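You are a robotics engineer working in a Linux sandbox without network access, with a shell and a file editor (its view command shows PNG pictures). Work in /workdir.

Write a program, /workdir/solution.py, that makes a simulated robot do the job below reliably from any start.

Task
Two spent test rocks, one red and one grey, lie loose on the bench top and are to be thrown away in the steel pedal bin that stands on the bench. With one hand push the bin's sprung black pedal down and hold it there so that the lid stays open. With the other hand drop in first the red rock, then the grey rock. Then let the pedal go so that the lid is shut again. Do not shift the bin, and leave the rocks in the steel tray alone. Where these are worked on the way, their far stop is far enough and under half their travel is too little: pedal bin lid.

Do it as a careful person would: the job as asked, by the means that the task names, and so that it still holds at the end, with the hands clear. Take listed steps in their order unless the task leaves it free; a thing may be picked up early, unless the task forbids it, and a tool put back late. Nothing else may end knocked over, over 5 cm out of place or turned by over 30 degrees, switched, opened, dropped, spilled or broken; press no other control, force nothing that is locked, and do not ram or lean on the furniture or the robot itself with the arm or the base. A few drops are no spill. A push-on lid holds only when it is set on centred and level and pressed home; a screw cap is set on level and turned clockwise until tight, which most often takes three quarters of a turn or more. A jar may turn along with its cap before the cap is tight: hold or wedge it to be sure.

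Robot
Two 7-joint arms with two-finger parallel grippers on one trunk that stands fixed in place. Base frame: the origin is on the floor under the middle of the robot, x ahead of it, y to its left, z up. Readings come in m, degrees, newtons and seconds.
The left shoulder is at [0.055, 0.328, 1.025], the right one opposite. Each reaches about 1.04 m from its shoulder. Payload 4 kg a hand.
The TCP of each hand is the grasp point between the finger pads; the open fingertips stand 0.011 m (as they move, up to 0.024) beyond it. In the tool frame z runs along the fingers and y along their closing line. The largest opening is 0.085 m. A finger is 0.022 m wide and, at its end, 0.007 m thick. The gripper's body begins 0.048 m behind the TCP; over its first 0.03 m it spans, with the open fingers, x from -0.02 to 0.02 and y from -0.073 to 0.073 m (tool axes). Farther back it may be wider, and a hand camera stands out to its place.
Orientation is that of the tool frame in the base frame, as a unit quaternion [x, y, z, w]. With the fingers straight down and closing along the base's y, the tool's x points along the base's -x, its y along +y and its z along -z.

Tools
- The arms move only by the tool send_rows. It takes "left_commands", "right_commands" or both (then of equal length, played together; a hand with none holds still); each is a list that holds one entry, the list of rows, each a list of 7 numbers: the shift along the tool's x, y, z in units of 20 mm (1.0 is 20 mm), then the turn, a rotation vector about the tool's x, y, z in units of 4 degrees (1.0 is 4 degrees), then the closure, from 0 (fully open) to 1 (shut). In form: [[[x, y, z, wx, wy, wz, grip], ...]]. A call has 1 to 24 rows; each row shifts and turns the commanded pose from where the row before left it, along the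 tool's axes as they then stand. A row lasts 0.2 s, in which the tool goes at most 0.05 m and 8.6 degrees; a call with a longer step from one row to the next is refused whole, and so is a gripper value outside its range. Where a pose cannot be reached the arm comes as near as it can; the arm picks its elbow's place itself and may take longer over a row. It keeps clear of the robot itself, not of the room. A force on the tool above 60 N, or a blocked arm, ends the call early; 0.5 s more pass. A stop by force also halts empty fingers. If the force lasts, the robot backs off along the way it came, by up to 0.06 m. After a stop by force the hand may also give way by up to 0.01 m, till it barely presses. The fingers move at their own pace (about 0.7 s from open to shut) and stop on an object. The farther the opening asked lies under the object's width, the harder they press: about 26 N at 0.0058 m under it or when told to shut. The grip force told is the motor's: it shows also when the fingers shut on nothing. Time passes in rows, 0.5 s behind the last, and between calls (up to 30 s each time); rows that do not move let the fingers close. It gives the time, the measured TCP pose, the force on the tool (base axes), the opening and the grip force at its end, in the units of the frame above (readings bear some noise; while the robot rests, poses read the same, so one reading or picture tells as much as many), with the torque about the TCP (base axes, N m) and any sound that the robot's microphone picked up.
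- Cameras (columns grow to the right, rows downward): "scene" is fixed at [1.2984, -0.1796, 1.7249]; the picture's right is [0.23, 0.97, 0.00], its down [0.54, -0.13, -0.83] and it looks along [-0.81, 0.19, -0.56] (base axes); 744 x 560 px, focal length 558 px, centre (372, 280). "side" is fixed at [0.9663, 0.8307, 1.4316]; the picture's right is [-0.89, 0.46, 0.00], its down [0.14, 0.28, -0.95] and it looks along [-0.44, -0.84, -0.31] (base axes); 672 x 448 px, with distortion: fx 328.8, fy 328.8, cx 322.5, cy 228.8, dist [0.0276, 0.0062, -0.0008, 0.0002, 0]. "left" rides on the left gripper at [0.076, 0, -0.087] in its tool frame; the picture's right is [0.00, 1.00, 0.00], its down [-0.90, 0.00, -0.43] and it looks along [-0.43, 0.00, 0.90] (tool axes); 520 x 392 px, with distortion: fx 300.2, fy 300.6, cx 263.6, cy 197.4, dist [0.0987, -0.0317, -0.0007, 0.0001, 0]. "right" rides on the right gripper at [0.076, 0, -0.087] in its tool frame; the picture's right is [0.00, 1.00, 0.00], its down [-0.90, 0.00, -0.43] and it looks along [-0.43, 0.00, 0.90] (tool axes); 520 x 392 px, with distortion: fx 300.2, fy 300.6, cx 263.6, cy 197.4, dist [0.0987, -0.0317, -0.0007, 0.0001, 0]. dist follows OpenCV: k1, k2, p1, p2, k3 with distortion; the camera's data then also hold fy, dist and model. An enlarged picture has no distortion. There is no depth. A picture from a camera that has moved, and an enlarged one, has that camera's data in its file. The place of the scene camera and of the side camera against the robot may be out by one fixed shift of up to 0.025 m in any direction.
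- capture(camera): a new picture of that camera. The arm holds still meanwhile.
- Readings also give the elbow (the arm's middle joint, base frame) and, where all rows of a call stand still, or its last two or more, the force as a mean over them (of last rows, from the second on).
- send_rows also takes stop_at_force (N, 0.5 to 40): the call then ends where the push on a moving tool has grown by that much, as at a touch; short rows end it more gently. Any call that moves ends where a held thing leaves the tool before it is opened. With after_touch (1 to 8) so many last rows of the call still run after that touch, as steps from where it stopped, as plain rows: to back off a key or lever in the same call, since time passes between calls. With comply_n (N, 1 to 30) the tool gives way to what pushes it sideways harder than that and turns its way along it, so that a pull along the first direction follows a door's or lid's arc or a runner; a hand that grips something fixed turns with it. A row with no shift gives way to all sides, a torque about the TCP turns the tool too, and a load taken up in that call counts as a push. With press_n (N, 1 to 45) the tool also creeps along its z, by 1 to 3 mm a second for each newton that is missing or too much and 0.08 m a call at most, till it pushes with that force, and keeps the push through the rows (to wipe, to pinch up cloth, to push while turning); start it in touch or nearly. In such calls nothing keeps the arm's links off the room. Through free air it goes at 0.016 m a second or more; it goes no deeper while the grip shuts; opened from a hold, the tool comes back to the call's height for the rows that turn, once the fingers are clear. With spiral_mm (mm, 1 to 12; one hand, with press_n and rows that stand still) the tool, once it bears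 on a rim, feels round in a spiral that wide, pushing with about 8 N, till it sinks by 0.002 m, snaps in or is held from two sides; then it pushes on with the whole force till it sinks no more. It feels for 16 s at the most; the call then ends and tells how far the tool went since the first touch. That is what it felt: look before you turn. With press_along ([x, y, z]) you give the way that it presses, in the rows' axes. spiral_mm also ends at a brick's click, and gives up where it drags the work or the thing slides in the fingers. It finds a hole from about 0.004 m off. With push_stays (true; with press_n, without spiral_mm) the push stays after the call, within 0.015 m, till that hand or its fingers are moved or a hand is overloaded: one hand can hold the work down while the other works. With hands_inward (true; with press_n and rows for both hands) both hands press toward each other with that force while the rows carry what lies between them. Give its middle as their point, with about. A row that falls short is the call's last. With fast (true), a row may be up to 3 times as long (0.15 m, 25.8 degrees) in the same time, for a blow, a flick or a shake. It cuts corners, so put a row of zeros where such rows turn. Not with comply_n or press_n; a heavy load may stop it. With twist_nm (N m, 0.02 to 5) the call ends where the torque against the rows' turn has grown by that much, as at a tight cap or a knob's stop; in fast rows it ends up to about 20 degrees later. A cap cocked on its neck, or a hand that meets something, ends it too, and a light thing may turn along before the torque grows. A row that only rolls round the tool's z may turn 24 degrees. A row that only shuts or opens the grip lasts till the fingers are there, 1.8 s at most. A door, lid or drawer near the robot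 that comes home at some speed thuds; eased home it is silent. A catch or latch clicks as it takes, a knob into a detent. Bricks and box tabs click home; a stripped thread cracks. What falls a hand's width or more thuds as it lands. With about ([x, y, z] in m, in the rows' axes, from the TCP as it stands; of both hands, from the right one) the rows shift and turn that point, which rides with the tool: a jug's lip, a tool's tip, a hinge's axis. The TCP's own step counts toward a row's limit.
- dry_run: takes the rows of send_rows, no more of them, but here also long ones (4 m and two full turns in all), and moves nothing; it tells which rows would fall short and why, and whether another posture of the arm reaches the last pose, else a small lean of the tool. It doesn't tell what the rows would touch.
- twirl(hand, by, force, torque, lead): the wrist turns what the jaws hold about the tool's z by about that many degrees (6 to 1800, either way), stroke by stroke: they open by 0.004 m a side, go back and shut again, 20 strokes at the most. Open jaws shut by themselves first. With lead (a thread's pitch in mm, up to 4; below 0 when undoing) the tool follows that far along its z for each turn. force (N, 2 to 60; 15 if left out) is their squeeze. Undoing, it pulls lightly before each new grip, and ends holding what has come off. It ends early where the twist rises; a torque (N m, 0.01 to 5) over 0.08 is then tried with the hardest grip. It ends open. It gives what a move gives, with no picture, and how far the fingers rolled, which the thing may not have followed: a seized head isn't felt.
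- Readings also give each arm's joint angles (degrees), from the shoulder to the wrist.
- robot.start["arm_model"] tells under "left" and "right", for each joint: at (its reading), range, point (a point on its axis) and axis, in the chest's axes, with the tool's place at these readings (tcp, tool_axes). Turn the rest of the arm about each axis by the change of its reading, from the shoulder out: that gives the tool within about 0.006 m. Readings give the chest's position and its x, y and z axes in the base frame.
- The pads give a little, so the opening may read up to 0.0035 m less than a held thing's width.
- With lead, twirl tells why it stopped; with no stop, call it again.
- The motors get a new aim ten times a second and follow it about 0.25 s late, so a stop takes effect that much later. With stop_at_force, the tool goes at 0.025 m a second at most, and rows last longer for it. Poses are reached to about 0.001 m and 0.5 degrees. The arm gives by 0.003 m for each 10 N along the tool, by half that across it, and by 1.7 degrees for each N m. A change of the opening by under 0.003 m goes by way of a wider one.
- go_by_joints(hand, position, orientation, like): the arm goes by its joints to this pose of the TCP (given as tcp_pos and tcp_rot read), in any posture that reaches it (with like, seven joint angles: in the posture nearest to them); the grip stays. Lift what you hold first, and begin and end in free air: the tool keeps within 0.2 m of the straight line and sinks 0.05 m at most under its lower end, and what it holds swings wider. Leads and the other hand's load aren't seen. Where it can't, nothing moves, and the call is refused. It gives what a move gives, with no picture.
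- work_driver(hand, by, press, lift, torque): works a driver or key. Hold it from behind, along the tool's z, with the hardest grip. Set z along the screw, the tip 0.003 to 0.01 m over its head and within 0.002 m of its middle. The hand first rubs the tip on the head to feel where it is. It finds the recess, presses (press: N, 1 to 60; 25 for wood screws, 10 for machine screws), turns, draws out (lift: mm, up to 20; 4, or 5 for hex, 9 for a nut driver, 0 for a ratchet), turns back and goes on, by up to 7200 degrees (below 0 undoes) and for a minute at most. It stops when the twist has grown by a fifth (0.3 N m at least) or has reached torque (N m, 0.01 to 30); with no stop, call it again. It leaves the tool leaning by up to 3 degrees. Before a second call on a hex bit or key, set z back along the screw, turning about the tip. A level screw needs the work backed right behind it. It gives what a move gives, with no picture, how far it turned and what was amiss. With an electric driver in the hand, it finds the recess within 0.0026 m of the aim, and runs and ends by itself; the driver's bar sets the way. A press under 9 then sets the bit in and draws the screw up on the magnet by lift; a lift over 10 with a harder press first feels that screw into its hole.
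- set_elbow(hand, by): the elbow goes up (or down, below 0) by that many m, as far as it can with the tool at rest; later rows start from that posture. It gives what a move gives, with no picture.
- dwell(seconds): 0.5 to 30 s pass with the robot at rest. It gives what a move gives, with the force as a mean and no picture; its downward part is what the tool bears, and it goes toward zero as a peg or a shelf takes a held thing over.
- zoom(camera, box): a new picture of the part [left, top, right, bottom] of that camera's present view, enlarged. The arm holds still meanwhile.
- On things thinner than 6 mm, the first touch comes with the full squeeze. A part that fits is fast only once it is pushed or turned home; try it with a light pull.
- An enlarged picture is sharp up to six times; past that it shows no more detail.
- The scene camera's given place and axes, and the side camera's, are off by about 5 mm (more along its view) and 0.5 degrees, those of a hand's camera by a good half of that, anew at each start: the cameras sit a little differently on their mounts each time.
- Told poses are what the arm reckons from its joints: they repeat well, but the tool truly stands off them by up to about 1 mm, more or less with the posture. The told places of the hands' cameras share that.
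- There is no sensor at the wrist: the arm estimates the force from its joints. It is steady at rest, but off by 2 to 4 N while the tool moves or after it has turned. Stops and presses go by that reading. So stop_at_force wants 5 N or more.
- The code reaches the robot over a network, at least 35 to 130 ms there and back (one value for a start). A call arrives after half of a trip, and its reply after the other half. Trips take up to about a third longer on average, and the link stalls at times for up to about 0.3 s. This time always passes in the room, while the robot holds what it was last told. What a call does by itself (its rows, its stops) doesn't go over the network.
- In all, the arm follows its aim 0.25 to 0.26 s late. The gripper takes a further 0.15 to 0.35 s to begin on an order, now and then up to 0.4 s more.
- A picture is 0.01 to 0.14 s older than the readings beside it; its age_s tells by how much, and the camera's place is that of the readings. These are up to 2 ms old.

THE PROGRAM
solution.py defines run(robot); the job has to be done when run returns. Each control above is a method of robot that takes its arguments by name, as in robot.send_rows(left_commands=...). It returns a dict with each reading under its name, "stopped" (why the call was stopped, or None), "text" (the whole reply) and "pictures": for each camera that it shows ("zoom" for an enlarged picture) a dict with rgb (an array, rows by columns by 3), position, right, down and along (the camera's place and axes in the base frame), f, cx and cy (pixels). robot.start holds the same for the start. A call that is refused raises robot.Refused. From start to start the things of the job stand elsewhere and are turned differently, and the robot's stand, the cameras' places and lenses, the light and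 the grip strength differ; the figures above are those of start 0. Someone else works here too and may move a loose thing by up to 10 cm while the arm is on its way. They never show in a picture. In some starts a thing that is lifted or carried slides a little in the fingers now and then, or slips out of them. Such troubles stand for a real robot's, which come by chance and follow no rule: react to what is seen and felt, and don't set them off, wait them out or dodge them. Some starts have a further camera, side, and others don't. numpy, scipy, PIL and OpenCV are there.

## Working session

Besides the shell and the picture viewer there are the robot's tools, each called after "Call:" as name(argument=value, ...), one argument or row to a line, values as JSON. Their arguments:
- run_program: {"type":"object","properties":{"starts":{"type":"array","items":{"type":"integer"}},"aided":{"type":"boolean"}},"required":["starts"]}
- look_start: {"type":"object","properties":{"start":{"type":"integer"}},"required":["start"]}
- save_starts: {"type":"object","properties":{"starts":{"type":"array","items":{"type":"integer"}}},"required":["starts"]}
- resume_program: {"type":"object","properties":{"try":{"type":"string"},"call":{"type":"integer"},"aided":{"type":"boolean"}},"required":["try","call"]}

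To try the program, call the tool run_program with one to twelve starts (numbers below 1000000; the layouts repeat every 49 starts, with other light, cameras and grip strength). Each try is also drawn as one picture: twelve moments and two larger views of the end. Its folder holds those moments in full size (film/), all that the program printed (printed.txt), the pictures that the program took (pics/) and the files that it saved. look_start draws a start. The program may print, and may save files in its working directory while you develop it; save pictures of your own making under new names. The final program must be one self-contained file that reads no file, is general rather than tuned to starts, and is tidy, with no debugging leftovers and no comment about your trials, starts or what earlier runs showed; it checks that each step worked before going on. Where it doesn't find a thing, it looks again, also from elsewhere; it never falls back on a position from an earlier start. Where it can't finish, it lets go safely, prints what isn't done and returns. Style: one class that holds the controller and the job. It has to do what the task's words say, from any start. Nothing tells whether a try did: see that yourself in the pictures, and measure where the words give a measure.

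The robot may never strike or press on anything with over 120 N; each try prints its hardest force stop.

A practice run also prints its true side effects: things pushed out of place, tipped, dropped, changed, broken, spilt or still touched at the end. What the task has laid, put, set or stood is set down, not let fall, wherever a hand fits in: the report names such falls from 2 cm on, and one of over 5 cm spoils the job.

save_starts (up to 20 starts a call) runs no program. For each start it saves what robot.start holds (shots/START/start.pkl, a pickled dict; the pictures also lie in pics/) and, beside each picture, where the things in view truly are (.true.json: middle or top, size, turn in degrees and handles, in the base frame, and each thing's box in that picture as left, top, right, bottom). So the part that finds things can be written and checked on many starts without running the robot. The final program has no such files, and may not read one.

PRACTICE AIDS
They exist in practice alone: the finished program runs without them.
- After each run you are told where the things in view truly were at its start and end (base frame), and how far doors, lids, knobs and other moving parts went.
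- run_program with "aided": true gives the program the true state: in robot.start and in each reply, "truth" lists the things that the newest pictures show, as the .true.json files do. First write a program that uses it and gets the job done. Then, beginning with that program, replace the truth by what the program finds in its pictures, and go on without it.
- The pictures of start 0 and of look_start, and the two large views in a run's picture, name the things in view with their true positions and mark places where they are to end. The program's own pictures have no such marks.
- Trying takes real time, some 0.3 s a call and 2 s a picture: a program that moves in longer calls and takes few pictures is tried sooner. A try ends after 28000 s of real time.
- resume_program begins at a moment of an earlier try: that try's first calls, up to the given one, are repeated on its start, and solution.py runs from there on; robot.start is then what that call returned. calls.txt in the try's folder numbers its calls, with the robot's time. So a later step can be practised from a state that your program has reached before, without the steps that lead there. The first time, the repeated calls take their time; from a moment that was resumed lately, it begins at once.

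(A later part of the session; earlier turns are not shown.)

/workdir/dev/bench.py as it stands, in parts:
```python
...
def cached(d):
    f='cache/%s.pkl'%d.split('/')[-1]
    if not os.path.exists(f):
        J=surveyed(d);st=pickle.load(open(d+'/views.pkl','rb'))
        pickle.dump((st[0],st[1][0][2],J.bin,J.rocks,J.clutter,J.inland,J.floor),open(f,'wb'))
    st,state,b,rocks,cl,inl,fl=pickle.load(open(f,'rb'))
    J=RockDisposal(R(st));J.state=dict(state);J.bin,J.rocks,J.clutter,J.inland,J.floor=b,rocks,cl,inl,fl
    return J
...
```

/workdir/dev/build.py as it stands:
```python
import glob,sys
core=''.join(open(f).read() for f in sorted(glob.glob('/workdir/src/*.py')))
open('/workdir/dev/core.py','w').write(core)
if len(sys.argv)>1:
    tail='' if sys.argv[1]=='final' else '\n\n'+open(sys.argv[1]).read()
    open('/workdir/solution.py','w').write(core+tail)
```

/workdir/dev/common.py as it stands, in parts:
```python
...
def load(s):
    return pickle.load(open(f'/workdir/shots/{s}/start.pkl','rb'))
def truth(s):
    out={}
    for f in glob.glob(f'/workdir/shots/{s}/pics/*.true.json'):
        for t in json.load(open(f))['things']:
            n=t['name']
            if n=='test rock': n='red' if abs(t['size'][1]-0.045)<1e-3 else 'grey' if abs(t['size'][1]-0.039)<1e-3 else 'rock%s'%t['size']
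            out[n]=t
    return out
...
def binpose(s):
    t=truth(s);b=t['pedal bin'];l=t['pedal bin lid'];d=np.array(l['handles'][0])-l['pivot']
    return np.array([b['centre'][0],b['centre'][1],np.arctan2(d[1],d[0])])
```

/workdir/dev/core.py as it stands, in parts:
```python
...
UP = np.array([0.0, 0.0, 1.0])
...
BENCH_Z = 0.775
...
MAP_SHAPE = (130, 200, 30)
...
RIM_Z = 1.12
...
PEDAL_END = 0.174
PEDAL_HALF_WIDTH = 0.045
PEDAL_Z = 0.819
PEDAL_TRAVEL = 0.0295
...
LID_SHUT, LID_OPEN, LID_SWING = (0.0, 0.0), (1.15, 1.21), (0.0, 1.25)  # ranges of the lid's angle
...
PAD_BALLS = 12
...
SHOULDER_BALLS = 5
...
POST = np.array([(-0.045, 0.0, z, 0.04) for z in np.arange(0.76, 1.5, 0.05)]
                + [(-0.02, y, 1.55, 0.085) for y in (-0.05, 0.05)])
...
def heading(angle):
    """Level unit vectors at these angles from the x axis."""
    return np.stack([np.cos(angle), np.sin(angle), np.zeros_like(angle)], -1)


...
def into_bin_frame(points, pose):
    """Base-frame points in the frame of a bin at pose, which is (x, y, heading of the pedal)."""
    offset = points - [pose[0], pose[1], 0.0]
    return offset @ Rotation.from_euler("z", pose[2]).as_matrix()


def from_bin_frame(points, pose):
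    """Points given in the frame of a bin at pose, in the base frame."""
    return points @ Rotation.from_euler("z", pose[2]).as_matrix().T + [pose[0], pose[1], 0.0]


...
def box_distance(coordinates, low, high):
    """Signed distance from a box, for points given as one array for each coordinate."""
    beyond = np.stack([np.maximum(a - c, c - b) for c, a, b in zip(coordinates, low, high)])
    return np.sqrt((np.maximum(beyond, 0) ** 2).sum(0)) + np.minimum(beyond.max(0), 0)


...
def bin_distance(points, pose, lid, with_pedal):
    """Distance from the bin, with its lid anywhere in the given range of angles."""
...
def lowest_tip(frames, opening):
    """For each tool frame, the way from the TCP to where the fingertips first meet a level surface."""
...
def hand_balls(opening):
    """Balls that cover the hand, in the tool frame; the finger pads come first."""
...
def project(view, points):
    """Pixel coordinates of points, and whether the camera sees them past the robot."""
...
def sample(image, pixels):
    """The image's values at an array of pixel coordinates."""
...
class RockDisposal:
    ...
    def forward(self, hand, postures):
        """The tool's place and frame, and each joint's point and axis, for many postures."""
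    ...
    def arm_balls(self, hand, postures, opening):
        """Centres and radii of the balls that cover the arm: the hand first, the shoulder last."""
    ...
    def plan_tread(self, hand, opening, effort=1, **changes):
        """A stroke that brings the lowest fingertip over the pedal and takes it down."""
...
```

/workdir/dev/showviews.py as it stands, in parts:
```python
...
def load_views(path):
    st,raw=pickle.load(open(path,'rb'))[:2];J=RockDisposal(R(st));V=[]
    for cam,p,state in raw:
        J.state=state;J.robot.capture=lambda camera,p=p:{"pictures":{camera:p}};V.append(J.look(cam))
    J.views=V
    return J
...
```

```bash
cd /workdir/dev && export OMP_NUM_THREADS=1 OPENBLAS_NUM_THREADS=1 && cat > opt35.py <<'EOF'
from bench import *
from scipy.optimize import minimize
T=pickle.load(open('../runs/021_start35/truth.pkl','rb'))
J=cached('../runs/015_start35');J.bin=binpose(35)
def clut(P):
    x,y,z=np.moveaxis(P,-1,0);D=[]
    for t in T:
        if t['name'] in('pedal','pedal bin','pedal bin lid','test rock') or 'size' not in t: continue
        c,s=np.array(t['centre']),np.array(t['size']);r=np.hypot(x-c[0],y-c[1]);top=c[2]+s[2]/2
        if t['name']=='soil tamper': D.append(np.minimum(box_distance((r,z),(-1,0),(.016,top)),box_distance((r,z),(-1,0),(s[0]/2,.79))))
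        elif 'rod' in t['name'] and 'rack' not in t['name'] or 'cup' in t['name']: D.append(box_distance((r,z),(-1,0),(s[0]/2,top)))
        else: h=np.array([s[1],s[0]])/2;D.append(box_distance((x,y,z),(c[0]-h[0],c[1]-h[1],0),(c[0]+h[0],c[1]+h[1],top)))
    D.append(box_distance((x,y,z),(.955,-.42,0),(1.15,-.24,.795)))
    return np.min(D,0)
h=sys.argv[1];inside=float(sys.argv[2])
def parts_(v):
    q,op=v[None,:7],v[7]/10
    C,R=J.arm_balls(h,q,op);C,R=C[0,:-SHOULDER_BALLS],R[:-SHOULDER_BALLS]
    p,F,_,_=J.forward(h,q);tip=into_bin_frame(p[0]+lowest_tip(F,op)[0],J.bin)
    b=bin_distance(C,J.bin,LID_SWING,False)-R
    return b,clut(C)-R,(C[:,2]-R-BENCH_Z)[PAD_BALLS:],tip,C,R,F[0]
def cons(v):
    b,c,f,tip,*_=parts_(v)
    return 100*np.r_[b-v[8]/100,c-v[8]/100,f-v[8]/100,PEDAL_END-inside-tip[0],PEDAL_HALF_WIDTH-inside-tip[1],PEDAL_HALF_WIDTH-inside+tip[1],tip[0]-.135]
eq=lambda v:100*(parts_(v)[3][2]-(PEDAL_Z-PEDAL_TRAVEL))
J.clutter=np.full(MAP_SHAPE,.3)
res=[]
rng=np.random.default_rng(0)
lim=J.chain[h]['range']
for k in range(int(sys.argv[3])):
    op=rng.choice([0,.03,.06,.085])
    if k%6==0: base=J.plan_tread(h,op,1,arm=POST,rocks=[])['postures'][-1]
    q=base+rng.normal(size=7)*.1;q[6]=rng.uniform(-3,3);q[3]=max(q[3],.15)
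    bd=[tuple(l) for l in lim]+[(0,.85),(-5,5)];bd[3]=(float(sys.argv[4]),2.5)
    r=minimize(lambda v:-v[8],np.r_[q,op*10,-2],method='SLSQP',bounds=bd,constraints=[{'type':'ineq','fun':cons},{'type':'eq','fun':eq}],options={'maxiter':80})
    if cons(r.x).min()>-.03 and abs(eq(r.x))<.03: res.append(r.x)
res.sort(key=lambda v:-v[8]);last=[]
for v in res:
    if any(abs(v[8]-w[8])<.02 and abs(v[7]-w[7])<.1 for w in last): continue
    last.append(v)
    b,c,f,tip,C,R,F=parts_(v);g=v[8]/100+.0007
    print(h,'gap %.1f mm op %.3f'%(v[8]*10,v[7]/10),np.degrees(v[:7]).round(),'tip',tip.round(3),'z',F[:,2].round(2),'x',F[:,0].round(2),'bin',np.flatnonzero(b<g),'clut',np.flatnonzero(c<g),'bench',np.flatnonzero(f<g)+PAD_BALLS,flush=True)
    if len(last)>5: break
pickle.dump(res,open('opt35_%s.pkl'%h,'wb'))
EOF
python3 - <<'EOF'
from core import *
for i,b in enumerate(hand_balls(0.0)): print(i,b.round(3),end='; ')
EOF
(timeout 500 python3 opt35.py right 0.005 36 0.2 > o1.txt 2>&1 & timeout 500 python3 opt35.py left 0.005 36 0.2 > o2.txt 2>&1; wait); echo; cat o1.txt o2.txt
```

```text
0 [-0.005 -0.005  0.018  0.008]; 1 [-0.005 -0.005  0.006  0.008]; 2 [-0.005 -0.005 -0.006  0.008]; 3 [ 0.005 -0.005  0.018  0.008]; 4 [ 0.005 -0.005  0.006  0.008]; 5 [ 0.005 -0.005 -0.006  0.008]; 6 [-0.005  0.005  0.018  0.008]; 7 [-0.005  0.005  0.006  0.008]; 8 [-0.005  0.005 -0.006  0.008]; 9 [0.005 0.005 0.018 0.008]; 10 [0.005 0.005 0.006 0.008]; 11 [ 0.005  0.005 -0.006  0.008]; 12 [ 0.    -0.024 -0.027  0.016]; 13 [ 0.    -0.038 -0.046  0.016]; 14 [ 0.    -0.052 -0.066  0.016]; 15 [ 0.    -0.006 -0.023  0.019]; 16 [ 0.    -0.01  -0.048  0.021]; 17 [ 0.    -0.021 -0.088  0.028]; 18 [-0.044 -0.008 -0.095  0.018]; 19 [-0.044 -0.008 -0.113  0.018]; 20 [ 0.     0.024 -0.027  0.016]; 21 [ 0.     0.038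 -0.046  0.016]; 22 [ 0.     0.052 -0.066  0.016]; 23 [ 0.     0.006 -0.023  0.019]; 24 [ 0.     0.01  -0.048  0.021]; 25 [ 0.     0.021 -0.088  0.028]; 26 [-0.044  0.008 -0.095  0.018]; 27 [-0.044  0.008 -0.113  0.018]; 28 [ 0.    0.   -0.12  0.04]; 29 [ 0.     0.    -0.147  0.04 ]; 30 [ 0.     0.    -0.176  0.04 ]; 31 [ 0.     0.    -0.205  0.04 ]; 32 [ 0.     0.    -0.235  0.04 ]; 33 [ 0.056 -0.028 -0.154  0.025]; 34 [ 0.056  0.    -0.154  0.025]; 35 [ 0.056  0.028 -0.154  0.025]; 36 [ 0.     0.    -0.268  0.047]; 37 [ 0.082  0.    -0.101  0.023]; 38 [ 0.055  0.    -0.116  0.012]; 
right gap 0.9 mm op 0.085 [  -3.   91.   44.   11. -113.   66.  -41.] tip [ 0.169 -0.04   0.79 ] z [ 0.51  0.76 -0.4 ] x [ 0.48 -0.64 -0.6 ] bin [20 21 26 27] clut [] bench []
right gap 0.6 mm op 0.085 [-11.  95. -75.  11.  10.  55. -48.] tip [ 0.169 -0.04   0.79 ] z [ 0.51  0.76 -0.4 ] x [ 0.48 -0.64 -0.6 ] bin [20 21 26 27] clut [] bench []
right gap 0.1 mm op 0.085 [-10.  95. -25.  11. -56.  60. -29.] tip [ 0.169 -0.04   0.79 ] z [ 0.52  0.82 -0.25] x [ 0.57 -0.55 -0.61] bin [20 21 26] clut [] bench []
right gap -0.8 mm op 0.085 [-11.  95. -39.  11. -34.  54. 100.] tip [ 0.169 -0.04   0.79 ] z [ 0.57  0.74 -0.36] x [0.11 0.37 0.92] bin [13 14] clut [] bench []
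right gap -1.1 mm op 0.085 [-12.  97. -63.  11. -13.  55. 127.] tip [ 0.169 -0.04   0.79 ] z [ 0.55  0.78 -0.28] x [-0.31  0.51  0.8 ] bin [12 13 33 37] clut [] bench []
right gap -2.9 mm op 0.000 [  -4.   97.   71.   11. -148.   75.   44.] tip [ 0.169 -0.04   0.79 ] z [ 0.45  0.84 -0.29] x [ 0.79 -0.22  0.58] bin [14 18] clut [] bench [22]
left gap 4.0 mm op 0.049 [  13.   93.  -95.   11. -120.  -41.   88.] tip [0.169 0.04  0.79 ] z [ 0.52 -0.65 -0.56] x [ 0.28  0.75 -0.61] bin [13 14 18] clut [21 31] bench []
left gap 0.8 mm op 0.000 [ 13.  90. -60.  11.  23.  42.  -2.] tip [0.169 0.04  0.79 ] z [ 0.47 -0.64 -0.61] x [0.85 0.16 0.49] bin [22 26] clut [31] bench []
left gap -1.2 mm op 0.038 [  22.   92.   95.   11. -139.   52.   84.] tip [0.169 0.04  0.79 ] z [ 0.5  -0.65 -0.57] x [-0.03 -0.67  0.74] bin [22 35] clut [13 31] bench []
left gap -1.4 mm op 0.039 [ 17.  87.  10.  11. -57.  43.  87.] tip [0.169 0.04  0.79 ] z [ 0.51 -0.65 -0.57] x [-0.03 -0.67  0.74] bin [22 35] clut [13 31] bench []
left gap -2.3 mm op 0.000 [  13.   90.  -57.   11. -162.  -42. -175.] tip [0.169 0.04  0.789] z [ 0.46 -0.66 -0.6 ] x [0.83 0.1  0.54] bin [22] clut [31] bench []
left gap -6.4 mm op 0.085 [  1. 101. -95.  45. -48. -15.  16.] tip [0.169 0.04  0.79 ] z [ 0.75 -0.59 -0.3 ] x [ 0.3   0.71 -0.64] bin [13 14 18 19] clut [31 32] bench []
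```

```bash
cd /workdir && python3 dev/build.py dev/tail_log.py && python3 -c "
import numpy as np
r=np.random.default_rng(7)
L=[39,40,41,42,43,44,45,46,47,48,38,37]+[0,2,6,7,8,10,11,12,13,15,16,17]+[18,19,20,21,23,24,25,26,28,29,30,32]
S=[int(l+49*r.integers(200,20000)) for l in L]
print(S[:12]);print(S[12:24]);print(S[24:])"
```

```text
[926580, 616264, 673595, 880278, 570893, 762386, 818639, 228337, 63698, 301055, 286394, 857341]
[895181, 14898, 494661, 806547, 137306, 783079, 125304, 463797, 801947, 303815, 341203, 279905]
[707823, 257073, 970759, 441609, 473706, 499334, 574991, 546817, 504091, 975619, 793389, 778838]
```

Call:
run_program(
  starts=[926580,616264,673595,880278,570893,762386,818639,228337,63698,301055,286394,857341],
)

```text
start 926580: the program ran to its end; ended at 229 s after 124 calls; force stops 0; side effects: none; picture: runs/037_start926580/film.png
truly, at the start (base frame, m): pedal bin lid middle [0.775, -0.01, 1.138], turned to -0.0 degrees (shut 0.0, open 94.0); test rock middle [0.573, 0.135, 0.789], turned 174.0 degrees; pedal bin middle [0.775, -0.009, 0.947], turned -2.0 degrees; test rock middle [0.583, 0.218, 0.789], turned 39.0 degrees
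truly, at the end (base frame, m): pedal bin lid middle [0.776, -0.01, 1.138], turned to -0.0 degrees (shut 0.0, open 94.0); test rock middle [0.837, 0.033, 0.807], turned 99.0 degrees; pedal bin middle [0.776, -0.009, 0.947], turned -2.0 degrees; test rock middle [0.694, 0.01, 0.813], turned -98.0 degrees
truly, parts that move: pedal bin lid turns from 0 (shut) to 94 (open) degrees: -0 at the start, -0 to 68.2 on the way, -0 at the end; pedal turns from 0 (shut) to 6 (open) degrees: -0 at the start, -0 to 6.5 on the way, -0 at the end; bench scale tare button slides from 0 (shut) to 2 (open) mm: -0 at the start, -0 to -0 on the way, -0 at the end
waver 0.13
waver 0.14
Done: both rocks are in the bin and its lid is shut.

start 616264: the program ran to its end; ended at 242 s after 125 calls; force stops 0; side effects: none; picture: runs/037_start616264/film.png
truly, at the start (base frame, m): pedal bin lid middle [0.672, -0.098, 1.138], turned to -0.0 degrees (shut 0.0, open 94.0); test rock middle [0.637, 0.279, 0.789], turned 20.0 degrees; pedal bin middle [0.673, -0.097, 0.947], turned -53.0 degrees; test rock middle [0.607, 0.553, 0.789], turned -154.0 degrees; pedal middle [0.552, -0.186, 0.814], turned to -0.0 degrees (shut 0.0, open 6.0)
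truly, at the end (base frame, m): pedal bin lid middle [0.673, -0.097, 1.138], turned to -0.0 degrees (shut 0.0, open 94.0); test rock middle [0.582, -0.106, 0.807], turned -57.0 degrees; pedal bin middle [0.673, -0.097, 0.947], turned -53.0 degrees; test rock middle [0.709, -0.022, 0.812], turned 42.0 degrees
truly, parts that move: pedal bin lid turns from 0 (shut) to 94 (open) degrees: -0 at the start, -0 to 68.2 on the way, -0 at the end; pedal turns from 0 (shut) to 6 (open) degrees: -0 at the start, -0 to 6.5 on the way, -0 at the end; bench scale tare button slides from 0 (shut) to 2 (open) mm: -0 at the start, -0 to -0 on the way, -0 at the end
waver 0.19
waver 0.06
Done: both rocks are in the bin and its lid is shut.

start 673595: the program ran to its end; ended at 244 s after 132 calls; force stops 0; side effects: none; picture: runs/037_start673595/film.png
truly, at the start (base frame, m): pedal bin lid middle [0.688, -0.157, 1.138], turned to -0.0 degrees (shut 0.0, open 94.0); test rock middle [0.453, -0.165, 0.789], turned 106.0 degrees; pedal bin middle [0.688, -0.156, 0.947], turned 14.0 degrees; test rock middle [0.444, 0.147, 0.789], turned -14.0 degrees
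truly, at the end (base frame, m): pedal bin lid middle [0.689, -0.157, 1.138], turned to -0.0 degrees (shut 0.0, open 94.0); test rock middle [0.749, -0.225, 0.813], turned 108.0 degrees; pedal bin middle [0.688, -0.156, 0.947], turned 14.0 degrees; test rock middle [0.707, -0.163, 0.82], turned -146.0 degrees
truly, parts that move: pedal bin lid turns from 0 (shut) to 94 (open) degrees: -0 at the start, -0 to 68.2 on the way, -0 at the end; pedal turns from 0 (shut) to 6 (open) degrees: -0 at the start, -0 to 6.5 on the way, -0 at the end; bench scale tare button slides from 0 (shut) to 2 (open) mm: -0 at the start, -0 to -0 on the way, -0 at the end
waver 0.08
waver 0.10
Done: both rocks are in the bin and its lid is shut.

start 880278: the program ran to its end; ended at 240 s after 135 calls; force stops 0; side effects: none; picture: runs/037_start880278/film.png
truly, at the start (base frame, m): pedal bin lid middle [0.7, -0.048, 1.138], turned to -0.0 degrees (shut 0.0, open 94.0); test rock middle [0.51, 0.186, 0.789], turned -55.0 degrees; pedal bin middle [0.701, -0.048, 0.947], turned -72.0 degrees; test rock middle [0.592, 0.281, 0.789], turned -48.0 degrees; pedal middle [0.558, -0.093, 0.814], turned to -0.0 degrees (shut 0.0, open 6.0); soil tamper middle [0.683, 0.23, 0.842], turned -90.0 degrees
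truly, at the end (base frame, m): pedal bin lid middle [0.7, -0.048, 1.138], turned to -0.0 degrees (shut 0.0, open 94.0); test rock middle [0.656, -0.087, 0.807], turned -12.0 degrees; pedal bin middle [0.701, -0.048, 0.947], turned -73.0 degrees; test rock middle [0.738, -0.038, 0.812], turned 88.0 degrees
truly, parts that move: pedal bin lid turns from 0 (shut) to 94 (open) degrees: -0 at the start, -0 to 68.2 on the way, -0 at the end; pedal turns from 0 (shut) to 6 (open) degrees: -0 at the start, -0 to 6.5 on the way, -0 at the end; bench scale tare button slides from 0 (shut) to 2 (open) mm: -0 at the start, -0 to -0 on the way, -0 at the end
waver 0.03
waver 0.06
Done: both rocks are in the bin and its lid is shut.

start 570893: the program ran to its end; ended at 220 s after 124 calls; force stops 0; side effects: none; picture: runs/037_start570893/film.png
truly, at the start (base frame, m): pedal bin lid middle [0.681, -0.215, 1.138], turned to -0.0 degrees (shut 0.0, open 94.0); test rock middle [0.531, 0.016, 0.789], turned -142.0 degrees; pedal bin middle [0.682, -0.214, 0.947], turned -47.0 degrees; test rock middle [0.637, 0.369, 0.789], turned -60.0 degrees; pedal middle [0.572, -0.316, 0.814], turned to -0.0 degrees (shut 0.0, open 6.0)
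truly, at the end (base frame, m): pedal bin lid middle [0.682, -0.215, 1.138], turned to -0.0 degrees (shut 0.0, open 94.0); test rock middle [0.642, -0.141, 0.813], turned 20.0 degrees; pedal bin middle [0.682, -0.214, 0.947], turned -47.0 degrees; test rock middle [0.767, -0.218, 0.812], turned -83.0 degrees
truly, parts that move: pedal bin lid turns from 0 (shut) to 94 (open) degrees: -0 at the start, -0 to 68.3 on the way, -0 at the end; pedal turns from 0 (shut) to 6 (open) degrees: -0 at the start, -0 to 6.5 on the way, -0 at the end
waver 0.08
waver 0.10
Done: both rocks are in the bin and its lid is shut.

start 762386: the program ran to its end; ended at 246 s after 132 calls; force stops 0; side effects: none; picture: runs/037_start762386/film.png
truly, at the start (base frame, m): pedal bin lid middle [0.62, -0.211, 1.138], turned to -0.0 degrees (shut 0.0, open 94.0); test rock middle [0.481, -0.011, 0.789], turned -13.0 degrees; pedal bin middle [0.62, -0.21, 0.947], turned 0.0 degrees; test rock middle [0.535, 0.323, 0.789], turned 15.0 degrees; pedal middle [0.62, -0.36, 0.814], turned to -0.0 degrees (shut 0.0, open 6.0)
truly, at the end (base frame, m): pedal bin lid middle [0.62, -0.211, 1.138], turned to -0.0 degrees (shut 0.0, open 94.0); test rock middle [0.66, -0.295, 0.807], turned 54.0 degrees; pedal bin middle [0.62, -0.21, 0.947], turned 0.0 degrees; test rock middle [0.549, -0.266, 0.812], turned 165.0 degrees
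truly, parts that move: pedal bin lid turns from 0 (shut) to 94 (open) degrees: -0 at the start, -0 to 68.2 on the way, -0 at the end; pedal turns from 0 (shut) to 6 (open) degrees: -0 at the start, -0 to 6.5 on the way, -0 at the end; bench scale tare button slides from 0 (shut) to 2 (open) mm: -0 at the start, -0 to -0 on the way, -0 at the end
waver 0.10
waver 0.11
Done: both rocks are in the bin and its lid is shut.

start 818639: the program ran to its end; ended at 253 s after 138 calls; force stops 0; side effects: none; picture: runs/037_start818639/film.png
truly, at the start (base frame, m): pedal bin lid middle [0.721, -0.2, 1.138], turned to -0.0 degrees (shut 0.0, open 94.0); test rock middle [0.532, 0.142, 0.789], turned -15.0 degrees; pedal bin middle [0.721, -0.199, 0.947], turned 20.0 degrees; test rock middle [0.696, 0.37, 0.789], turned -127.0 degrees
truly, at the end (base frame, m): pedal bin lid middle [0.722, -0.2, 1.138], turned to -0.0 degrees (shut 0.0, open 94.0); test rock middle [0.798, -0.26, 0.817], turned 126.0 degrees; pedal bin middle [0.721, -0.199, 0.947], turned 20.0 degrees; test rock middle [0.632, -0.206, 0.815], turned 64.0 degrees
truly, parts that move: pedal bin lid turns from 0 (shut) to 94 (open) degrees: -0 at the start, -0 to 68.2 on the way, -0 at the end; pedal turns from 0 (shut) to 6 (open) degrees: -0 at the start, -0 to 6.5 on the way, -0 at the end; bench scale tare button slides from 0 (shut) to 2 (open) mm: -0 at the start, -0 to -0 on the way, -0 at the end
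waver 0.04
waver 0.06
Done: both rocks are in the bin and its lid is shut.

start 228337: the program ran to its end; ended at 243 s after 125 calls; force stops 0; side effects: none; picture: runs/037_start228337/film.png
truly, at the start (base frame, m): pedal bin lid middle [0.731, -0.136, 1.138], turned to -0.0 degrees (shut 0.0, open 94.0); test rock middle [0.539, 0.113, 0.789], turned -1.0 degrees; pedal bin middle [0.732, -0.136, 0.947], turned -105.0 degrees; test rock middle [0.586, 0.334, 0.789], turned 114.0 degrees; soil tamper middle [0.632, 0.23, 0.842], turned -90.0 degrees; pedal middle [0.587, -0.098, 0.814], turned to -0.0 degrees (shut 0.0, open 6.0)
truly, at the end (base frame, m): pedal bin lid middle [0.731, -0.136, 1.138], turned to -0.0 degrees (shut 0.0, open 94.0); test rock middle [0.669, -0.083, 0.813], turned 146.0 degrees; pedal bin middle [0.732, -0.136, 0.947], turned -105.0 degrees; test rock middle [0.724, -0.073, 0.812], turned 130.0 degrees
truly, parts that move: pedal bin lid turns from 0 (shut) to 94 (open) degrees: -0 at the start, -0 to 68.2 on the way, -0 at the end; pedal turns from 0 (shut) to 6 (open) degrees: -0 at the start, -0 to 6.5 on the way, -0 at the end
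waver 0.14
waver 0.08
Done: both rocks are in the bin and its lid is shut.

start 63698: the program ran to its end; ended at 253 s after 136 calls; force stops 0; side effects: none; picture: runs/037_start63698/film.png
truly, at the start (base frame, m): pedal bin lid middle [0.62, -0.3, 1.138], turned to -0.0 degrees (shut 0.0, open 94.0); test rock middle [0.605, -0.07, 0.789], turned 101.0 degrees; pedal bin middle [0.62, -0.299, 0.947], turned 0.0 degrees; test rock middle [0.589, 0.233, 0.789], turned 134.0 degrees; pedal middle [0.62, -0.449, 0.814], turned to -0.0 degrees (shut 0.0, open 6.0)
truly, at the end (base frame, m): pedal bin lid middle [0.62, -0.3, 1.138], turned to -0.0 degrees (shut 0.0, open 94.0); test rock middle [0.631, -0.37, 0.813], turned -4.0 degrees; pedal bin middle [0.62, -0.299, 0.947], turned 0.0 degrees; test rock middle [0.585, -0.336, 0.82], turned -49.0 degrees
truly, parts that move: pedal bin lid turns from 0 (shut) to 94 (open) degrees: -0 at the start, -0 to 68.2 on the way, -0 at the end; pedal turns from 0 (shut) to 6 (open) degrees: -0 at the start, -0 to 6.5 on the way, -0 at the end; bench scale tare button slides from 0 (shut) to 2 (open) mm: -0 at the start, -0 to -0 on the way, -0 at the end
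waver 0.09
waver 0.07
Done: both rocks are in the bin and its lid is shut.

start 301055: the program ran to its end; ended at 246 s after 132 calls; force stops 0; side effects: none; picture: runs/037_start301055/film.png
truly, at the start (base frame, m): pedal bin lid middle [0.584, -0.101, 1.138], turned to -0.0 degrees (shut 0.0, open 94.0); test rock middle [0.513, 0.079, 0.789], turned -155.0 degrees; pedal bin middle [0.584, -0.1, 0.947], turned 0.0 degrees; test rock middle [0.487, 0.161, 0.789], turned 24.0 degrees; pedal middle [0.584, -0.25, 0.814], turned to -0.0 degrees (shut 0.0, open 6.0); soil tamper middle [0.654, 0.18, 0.842], turned -90.0 degrees
truly, at the end (base frame, m): pedal bin lid middle [0.584, -0.101, 1.138], turned to -0.0 degrees (shut 0.0, open 94.0); test rock middle [0.567, -0.029, 0.807], turned -163.0 degrees; pedal bin middle [0.584, -0.1, 0.947], turned 0.0 degrees; test rock middle [0.504, -0.158, 0.815], turned 152.0 degrees
truly, parts that move: pedal bin lid turns from 0 (shut) to 94 (open) degrees: -0 at the start, -0 to 68.2 on the way, -0 at the end; pedal turns from 0 (shut) to 6 (open) degrees: -0 at the start, -0 to 6.5 on the way, -0 at the end; bench scale tare button slides from 0 (shut) to 2 (open) mm: -0 at the start, -0 to -0 on the way, -0 at the end
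waver 0.08
waver 0.03
Done: both rocks are in the bin and its lid is shut.

start 286394: the program ran to its end; ended at 272 s after 145 calls; force stops 0; side effects: none; picture: runs/037_start286394/film.png
truly, at the start (base frame, m): pedal bin lid middle [0.719, -0.287, 1.138], turned to -0.0 degrees (shut 0.0, open 94.0); test rock middle [0.523, -0.059, 0.789], turned -108.0 degrees; pedal bin middle [0.719, -0.288, 0.947], turned 167.0 degrees; test rock middle [0.622, 0.071, 0.789], turned 48.0 degrees
truly, at the end (base frame, m): pedal bin lid middle [0.716, -0.287, 1.139], turned to -0.0 degrees (shut 0.0, open 94.0); test rock middle [0.716, -0.341, 0.814], turned -40.0 degrees; pedal bin middle [0.716, -0.289, 0.948], turned 165.0 degrees; test rock middle [0.675, -0.219, 0.812], turned -167.0 degrees
truly, parts that move: pedal bin lid turns from 0 (shut) to 94 (open) degrees: -0 at the start, -0 to 68.4 on the way, -0 at the end; pedal turns from 0 (shut) to 6 (open) degrees: -0 at the start, -0 to 6.5 on the way, -0 at the end; bench scale tare button slides from 0 (shut) to 2 (open) mm: -0 at the start, -0 to -0 on the way, -0 at the end
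waver 0.16
waver 1.04
waver 0.09
Done: both rocks are in the bin and its lid is shut.

start 857341: the program ran to its end; ended at 259 s after 137 calls; force stops 0; side effects: none; picture: runs/037_start857341/film.png
truly, at the start (base frame, m): pedal bin lid middle [0.765, -0.07, 1.138], turned to -0.0 degrees (shut 0.0, open 94.0); test rock middle [0.573, 0.08, 0.789], turned -111.0 degrees; pedal bin middle [0.765, -0.071, 0.947], turned 168.0 degrees; test rock middle [0.678, 0.341, 0.789], turned -128.0 degrees
truly, at the end (base frame, m): pedal bin lid middle [0.766, -0.07, 1.138], turned to -0.0 degrees (shut 0.0, open 94.0); test rock middle [0.827, -0.031, 0.813], turned -126.0 degrees; pedal bin middle [0.766, -0.071, 0.947], turned 168.0 degrees; test rock middle [0.799, -0.158, 0.812], turned -118.0 degrees
truly, parts that move: pedal bin lid turns from 0 (shut) to 94 (open) degrees: -0 at the start, -0 to 68.2 on the way, -0 at the end; pedal turns from 0 (shut) to 6 (open) degrees: -0 at the start, -0 to 6.5 on the way, -0 at the end
waver 0.09
waver 0.08
Done: both rocks are in the bin and its lid is shut.
```

Call:
run_program(
  starts=[895181,14898,494661,806547,137306,783079,125304,463797,801947,303815,341203,279905],
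)

```text
start 895181: the program ran to its end; ended at 254 s after 131 calls; force stops 0; side effects: none; picture: runs/038_start895181/film.png
truly, at the start (base frame, m): pedal bin lid middle [0.707, -0.168, 1.138], turned to -0.0 degrees (shut 0.0, open 94.0); test rock middle [0.442, 0.249, 0.789], turned 36.0 degrees; pedal bin middle [0.708, -0.168, 0.947], turned -78.0 degrees; test rock middle [0.618, 0.338, 0.789], turned 29.0 degrees; pedal middle [0.561, -0.199, 0.814], turned to -0.0 degrees (shut 0.0, open 6.0)
truly, at the end (base frame, m): pedal bin lid middle [0.707, -0.168, 1.138], turned to -0.0 degrees (shut 0.0, open 94.0); test rock middle [0.798, -0.149, 0.819], turned -172.0 degrees; pedal bin middle [0.709, -0.168, 0.947], turned -78.0 degrees; test rock middle [0.752, -0.232, 0.812], turned -40.0 degrees
truly, parts that move: pedal bin lid turns from 0 (shut) to 94 (open) degrees: -0 at the start, -0 to 68.2 on the way, -0 at the end; pedal turns from 0 (shut) to 6 (open) degrees: -0 at the start, -0 to 6.5 on the way, -0 at the end; bench scale tare button slides from 0 (shut) to 2 (open) mm: -0 at the start, -0 to -0 on the way, -0 at the end
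waver 0.10
waver 0.04
Done: both rocks are in the bin and its lid is shut.

start 14898: the program ran to its end; ended at 255 s after 128 calls; force stops 0; side effects: none; picture: runs/038_start14898/film.png
truly, at the start (base frame, m): pedal bin lid middle [0.646, -0.196, 1.138], turned to -0.0 degrees (shut 0.0, open 94.0); test rock middle [0.481, 0.119, 0.789], turned 46.0 degrees; pedal bin middle [0.646, -0.197, 0.947], turned 169.0 degrees; test rock middle [0.563, 0.305, 0.789], turned 34.0 degrees; soil tamper middle [0.62, 0.18, 0.842], turned -90.0 degrees
truly, at the end (base frame, m): pedal bin lid middle [0.647, -0.196, 1.138], turned to -0.0 degrees (shut 0.0, open 94.0); test rock middle [0.701, -0.257, 0.813], turned -170.0 degrees; pedal bin middle [0.646, -0.197, 0.947], turned 169.0 degrees; test rock middle [0.688, -0.206, 0.813], turned 21.0 degrees
truly, parts that move: pedal bin lid turns from 0 (shut) to 94 (open) degrees: -0 at the start, -0 to 68.2 on the way, -0 at the end; pedal turns from 0 (shut) to 6 (open) degrees: -0 at the start, -0 to 6.5 on the way, -0 at the end
waver 0.09
waver 0.09
Done: both rocks are in the bin and its lid is shut.

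start 494661: the program ran to its end; ended at 237 s after 131 calls; force stops 0; side effects: none; picture: runs/038_start494661/film.png
truly, at the start (base frame, m): pedal bin lid middle [0.729, -0.051, 1.138], turned to -0.0 degrees (shut 0.0, open 94.0); test rock middle [0.555, 0.079, 0.789], turned 36.0 degrees; pedal bin middle [0.729, -0.05, 0.947], turned 0.0 degrees; test rock middle [0.466, 0.332, 0.789], turned -69.0 degrees
truly, at the end (base frame, m): pedal bin lid middle [0.73, -0.051, 1.138], turned to -0.0 degrees (shut 0.0, open 94.0); test rock middle [0.675, -0.095, 0.807], turned -77.0 degrees; pedal bin middle [0.73, -0.05, 0.947], turned 0.0 degrees; test rock middle [0.652, 0.005, 0.812], turned 44.0 degrees
truly, parts that move: pedal bin lid turns from 0 (shut) to 94 (open) degrees: -0 at the start, -0 to 68.2 on the way, -0 at the end; pedal turns from 0 (shut) to 6 (open) degrees: -0 at the start, -0 to 6.5 on the way, -0 at the end; bench scale tare button slides from 0 (shut) to 2 (open) mm: -0 at the start, -0 to -0 on the way, -0 at the end
waver 0.06
waver 0.09
Done: both rocks are in the bin and its lid is shut.

start 806547: the program ran to its end; ended at 227 s after 123 calls; force stops 0; side effects: none; picture: runs/038_start806547/film.png
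truly, at the start (base frame, m): pedal bin lid middle [0.713, -0.007, 1.138], turned to -0.0 degrees (shut 0.0, open 94.0); test rock middle [0.524, 0.206, 0.789], turned 107.0 degrees; pedal bin middle [0.714, -0.007, 0.947], turned -94.0 degrees; test rock middle [0.622, 0.403, 0.789], turned 126.0 degrees
truly, at the end (base frame, m): pedal bin lid middle [0.713, -0.007, 1.138], turned to -0.0 degrees (shut 0.0, open 94.0); test rock middle [0.711, -0.095, 0.819], turned -19.0 degrees; pedal bin middle [0.715, -0.007, 0.947], turned -94.0 degrees; test rock middle [0.701, -0.028, 0.813], turned 87.0 degrees
truly, parts that move: pedal bin lid turns from 0 (shut) to 94 (open) degrees: -0 at the start, -0 to 68.2 on the way, -0 at the end; pedal turns from 0 (shut) to 6 (open) degrees: -0 at the start, -0 to 6.5 on the way, -0 at the end
waver 0.10
waver 0.08
Done: both rocks are in the bin and its lid is shut.

start 137306: the program ran to its end; ended at 229 s after 124 calls; force stops 0; side effects: none; picture: runs/038_start137306/film.png
truly, at the start (base frame, m): pedal bin lid middle [0.713, -0.133, 1.138], turned to -0.0 degrees (shut 0.0, open 94.0); test rock middle [0.457, 0.264, 0.789], turned -175.0 degrees; pedal bin middle [0.714, -0.133, 0.947], turned -94.0 degrees; test rock middle [0.58, 0.512, 0.789], turned -51.0 degrees; pedal middle [0.564, -0.124, 0.814], turned to -0.0 degrees (shut 0.0, open 6.0)
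truly, at the end (base frame, m): pedal bin lid middle [0.713, -0.133, 1.138], turned to -0.0 degrees (shut 0.0, open 94.0); test rock middle [0.789, -0.088, 0.807], turned -168.0 degrees; pedal bin middle [0.714, -0.133, 0.947], turned -94.0 degrees; test rock middle [0.701, -0.042, 0.812], turned 55.0 degrees
truly, parts that move: pedal bin lid turns from 0 (shut) to 94 (open) degrees: -0 at the start, -0 to 68.2 on the way, -0 at the end; pedal turns from 0 (shut) to 6 (open) degrees: -0 at the start, -0 to 6.5 on the way, -0 at the end
waver 0.06
waver 0.03
Done: both rocks are in the bin and its lid is shut.

start 783079: the program ran to its end; ended at 220 s after 122 calls; force stops 0; side effects: none; picture: runs/038_start783079/film.png
truly, at the start (base frame, m): pedal bin lid middle [0.673, -0.255, 1.138], turned to -0.0 degrees (shut 0.0, open 94.0); test rock middle [0.428, 0.092, 0.789], turned -80.0 degrees; pedal bin middle [0.674, -0.255, 0.947], turned -75.0 degrees; test rock middle [0.554, 0.257, 0.789], turned 16.0 degrees; pedal middle [0.529, -0.294, 0.814], turned to -0.0 degrees (shut 0.0, open 6.0); soil tamper middle [0.593, 0.13, 0.842], turned -90.0 degrees
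truly, at the end (base frame, m): pedal bin lid middle [0.673, -0.255, 1.138], turned to -0.0 degrees (shut 0.0, open 94.0); test rock middle [0.732, -0.195, 0.813], turned 0.0 degrees; pedal bin middle [0.674, -0.255, 0.947], turned -75.0 degrees; test rock middle [0.595, -0.302, 0.812], turned -92.0 degrees
truly, parts that move: pedal bin lid turns from 0 (shut) to 94 (open) degrees: -0 at the start, -0 to 68.2 on the way, -0 at the end; pedal turns from 0 (shut) to 6 (open) degrees: -0 at the start, -0 to 6.5 on the way, -0 at the end
waver 0.09
waver 0.03
Done: both rocks are in the bin and its lid is shut.

start 125304: the program ran to its end; ended at 240 s after 129 calls; force stops 0; side effects: none; picture: runs/038_start125304/film.png
truly, at the start (base frame, m): pedal bin lid middle [0.72, -0.28, 1.138], turned to -0.0 degrees (shut 0.0, open 94.0); test rock middle [0.682, -0.059, 0.789], turned -162.0 degrees; pedal bin middle [0.72, -0.279, 0.947], turned 0.0 degrees; test rock middle [0.697, 0.202, 0.789], turned -177.0 degrees
truly, at the end (base frame, m): pedal bin lid middle [0.72, -0.28, 1.138], turned to -0.0 degrees (shut 0.0, open 94.0); test rock middle [0.633, -0.306, 0.813], turned -61.0 degrees; pedal bin middle [0.72, -0.279, 0.947], turned 0.0 degrees; test rock middle [0.723, -0.354, 0.813], turned 67.0 degrees
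truly, parts that move: pedal bin lid turns from 0 (shut) to 94 (open) degrees: -0 at the start, -0 to 68.2 on the way, -0 at the end; pedal turns from 0 (shut) to 6 (open) degrees: -0 at the start, -0 to 6.5 on the way, -0 at the end; bench scale tare button slides from 0 (shut) to 2 (open) mm: -0 at the start, -0 to -0 on the way, -0 at the end
waver 0.02
waver 0.02
Done: both rocks are in the bin and its lid is shut.

start 463797: the program ran to its end; ended at 272 s after 142 calls; force stops 0; side effects: none; picture: runs/038_start463797/film.png
truly, at the start (base frame, m): pedal bin lid middle [0.681, -0.082, 1.138], turned to -0.0 degrees (shut 0.0, open 94.0); test rock middle [0.472, -0.04, 0.789], turned 127.0 degrees; pedal bin middle [0.681, -0.083, 0.947], turned -174.0 degrees; test rock middle [0.537, 0.204, 0.789], turned 69.0 degrees
truly, at the end (base frame, m): pedal bin lid middle [0.681, -0.082, 1.138], turned to -0.0 degrees (shut 0.0, open 94.0); test rock middle [0.684, -0.105, 0.813], turned 132.0 degrees; pedal bin middle [0.681, -0.083, 0.947], turned -175.0 degrees; test rock middle [0.741, -0.018, 0.813], turned 122.0 degrees
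truly, parts that move: pedal bin lid turns from 0 (shut) to 94 (open) degrees: -0 at the start, -0 to 68.2 on the way, -0 at the end; pedal turns from 0 (shut) to 6 (open) degrees: -0 at the start, -0 to 6.5 on the way, -0 at the end; bench scale tare button slides from 0 (shut) to 2 (open) mm: -0 at the start, -0 to -0 on the way, -0 at the end
waver 0.08
waver 0.09
Not done: both rocks are in the bin, but its lid has not shut.

start 801947: the program ran to its end; ended at 237 s after 124 calls; force stops 0; side effects: none; picture: runs/038_start801947/film.png
truly, at the start (base frame, m): pedal bin lid middle [0.638, -0.207, 1.138], turned to -0.0 degrees (shut 0.0, open 94.0); test rock middle [0.383, -0.076, 0.789], turned 160.0 degrees; pedal bin middle [0.638, -0.206, 0.947], turned -7.0 degrees; test rock middle [0.578, 0.159, 0.789], turned 49.0 degrees; pedal middle [0.618, -0.355, 0.814], turned to -0.0 degrees (shut 0.0, open 6.0)
truly, at the end (base frame, m): pedal bin lid middle [0.638, -0.207, 1.138], turned to -0.0 degrees (shut 0.0, open 94.0); test rock middle [0.561, -0.174, 0.813], turned 115.0 degrees; pedal bin middle [0.638, -0.206, 0.947], turned -7.0 degrees; test rock middle [0.611, -0.265, 0.812], turned -125.0 degrees
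truly, parts that move: pedal bin lid turns from 0 (shut) to 94 (open) degrees: -0 at the start, -0 to 68.2 on the way, -0 at the end; pedal turns from 0 (shut) to 6 (open) degrees: -0 at the start, -0 to 6.5 on the way, -0 at the end; bench scale tare button slides from 0 (shut) to 2 (open) mm: -0 at the start, -0 to -0 on the way, -0 at the end
waver 0.08
waver 0.06
Done: both rocks are in the bin and its lid is shut.

start 303815: the program ran to its end; ended at 265 s after 137 calls; force stops 0; side effects: none; picture: runs/038_start303815/film.png
truly, at the start (base frame, m): pedal bin lid middle [0.67, -0.25, 1.138], turned to -0.0 degrees (shut 0.0, open 94.0); test rock middle [0.624, -0.022, 0.789], turned 101.0 degrees; pedal bin middle [0.67, -0.249, 0.947], turned 0.0 degrees; test rock middle [0.606, 0.216, 0.789], turned 15.0 degrees; pedal middle [0.67, -0.399, 0.814], turned to -0.0 degrees (shut 0.0, open 6.0)
truly, at the end (base frame, m): pedal bin lid middle [0.67, -0.25, 1.138], turned to -0.0 degrees (shut 0.0, open 94.0); test rock middle [0.741, -0.27, 0.813], turned 15.0 degrees; pedal bin middle [0.67, -0.249, 0.947], turned 0.0 degrees; test rock middle [0.618, -0.303, 0.815], turned 125.0 degrees
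truly, parts that move: pedal bin lid turns from 0 (shut) to 94 (open) degrees: -0 at the start, -0 to 68.2 on the way, -0 at the end; pedal turns from 0 (shut) to 6 (open) degrees: -0 at the start, -0 to 6.5 on the way, -0 at the end; bench scale tare button slides from 0 (shut) to 2 (open) mm: -0 at the start, -0 to -0 on the way, -0 at the end
waver 0.04
waver 0.06
Done: both rocks are in the bin and its lid is shut.

start 341203: the program ran to its end; ended at 297 s after 144 calls; force stops 0; side effects: none; picture: runs/038_start341203/film.png
truly, at the start (base frame, m): pedal bin lid middle [0.738, -0.151, 1.138], turned to -0.0 degrees (shut 0.0, open 94.0); test rock middle [0.661, 0.015, 0.789], turned 100.0 degrees; pedal bin middle [0.738, -0.15, 0.947], turned 0.0 degrees; test rock middle [0.611, 0.199, 0.789], turned 132.0 degrees
truly, at the end (base frame, m): pedal bin lid middle [0.739, -0.151, 1.138], turned to -0.0 degrees (shut 0.0, open 94.0); test rock middle [0.648, -0.162, 0.807], turned 45.0 degrees; pedal bin middle [0.739, -0.15, 0.947], turned 0.0 degrees; test rock middle [0.67, -0.206, 0.815], turned -83.0 degrees
truly, parts that move: pedal bin lid turns from 0 (shut) to 94 (open) degrees: -0 at the start, -0 to 68.2 on the way, -0 at the end; pedal turns from 0 (shut) to 6 (open) degrees: -0 at the start, -0 to 6.5 on the way, -0 at the end; bench scale tare button slides from 0 (shut) to 2 (open) mm: -0 at the start, -0 to -0 on the way, -0 at the end
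waver 0.18
waver 0.08
Done: both rocks are in the bin and its lid is shut.

start 279905: the program ran to its end; ended at 243 s after 128 calls; force stops 0; side effects: none; picture: runs/038_start279905/film.png
truly, at the start (base frame, m): pedal bin lid middle [0.737, -0.175, 1.138], turned to -0.0 degrees (shut 0.0, open 94.0); test rock middle [0.503, 0.1, 0.789], turned 103.0 degrees; pedal bin middle [0.738, -0.176, 0.947], turned -148.0 degrees; test rock middle [0.541, 0.368, 0.789], turned 167.0 degrees
truly, at the end (base frame, m): pedal bin lid middle [0.738, -0.175, 1.138], turned to -0.0 degrees (shut 0.0, open 94.0); test rock middle [0.81, -0.228, 0.813], turned -83.0 degrees; pedal bin middle [0.738, -0.176, 0.947], turned -148.0 degrees; test rock middle [0.666, -0.11, 0.813], turned 74.0 degrees
truly, parts that move: pedal bin lid turns from 0 (shut) to 94 (open) degrees: -0 at the start, -0 to 68.2 on the way, -0 at the end; pedal turns from 0 (shut) to 6 (open) degrees: -0 at the start, -0 to 6.5 on the way, -0 at the end
waver 0.02
waver 0.06
Done: both rocks are in the bin and its lid is shut.
```

```bash
cd /workdir/dev && export OMP_NUM_THREADS=1 && tail -8 ../runs/038_start463797/log.txt | cut -c1-200; cat showviews.py | head -30; cat > lidv.py <<'EOF'
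from showviews import *
import re
d=sys.argv[1];J=load_views(d+'/views.pkl');J.bin=binpose(int(d.split('start')[1])%49) if False else np.array(eval(re.findall(r'fit_bin  -> (\[.*\])',open(d+'/log.txt').read())[-1]))
spots=np.vstack([radius*heading(np.linspace(-1.9,1.9,20)) for radius in (0.03,0.06,0.09)]);spots=from_bin_frame(spots+RIM_Z*UP,J.bin)
ims=[]
for v in J.views[-3:]:
    px,seen=project(v,spots);seen&=bin_distance(np.linspace(v['position'],spots,120),J.bin,LID_OPEN,False).min(0)>.005
    L=np.exp(sample(v['light'],px))-12
    print(v['camera'],seen.sum(),np.percentile(L[seen],[0,20,50,80,100]).round() if seen.any() else '')
    im=v['rgb'][:,:,::-1].copy()
    for p,s in zip(px,seen):
        if s: cv2.circle(im,tuple(int(x) for x in p),1,(0,0,255),-1)
    ims.append(cv2.resize(im,(520,392)))
cv2.imwrite('b.png',np.hstack(ims))
EOF
python3 lidv.py ../runs/038_start463797
```

```text
 203.9 116       plan_aside left  -> gap 0.082 cost 0.006 genes [-0.039, 0.26, -0.041, -0.846, 0.158, -3.35]
 210.1 119     step_aside left  -> True
 244.1 128   let_pedal_go  -> None
 270.9 139 stand_down  -> None
 270.9 140 look scene #17
 270.9 141 look right #18
 270.9 142 look left #19
 270.9 142 lid_is_open scene right left  -> True
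import sys,pickle,cv2,numpy as np
from common import *
from core import *
class R:
    def __init__(s,st): s.start=st
def load_views(path):
    st,raw=pickle.load(open(path,'rb'))[:2];J=RockDisposal(R(st));V=[]
    for cam,p,state in raw:
        J.state=state;J.robot.capture=lambda camera,p=p:{"pictures":{camera:p}};V.append(J.look(cam))
    J.views=V
    return J
if __name__=='__main__':
    rows=[]
    for f in sys.argv[1:]:
        J=load_views(f+'/views.pkl');ims=[]
        for v in J.views[4:]:
            im=v['rgb'][:,:,::-1].copy();m=(v['robot']<5).astype(np.uint8)
            cv2.drawContours(im,cv2.findContours(m,cv2.RETR_LIST,cv2.CHAIN_APPROX_NONE)[0],-1,(0,255,0),1)
            ims.append(cv2.resize(im,(273,206),interpolation=cv2.INTER_AREA))
        ims+=[ims[0]*0]*(7-len(ims));rows.append(np.hstack(ims[:7]))
    cv2.imwrite('/workdir/dev/a.png',np.vstack(rows))
scene 60 [ 89. 134. 188. 255. 255.]
right 55 [ 48.  60.  67.  94. 179.]
left 18 [ 10.  29.  55. 114. 195.]
```

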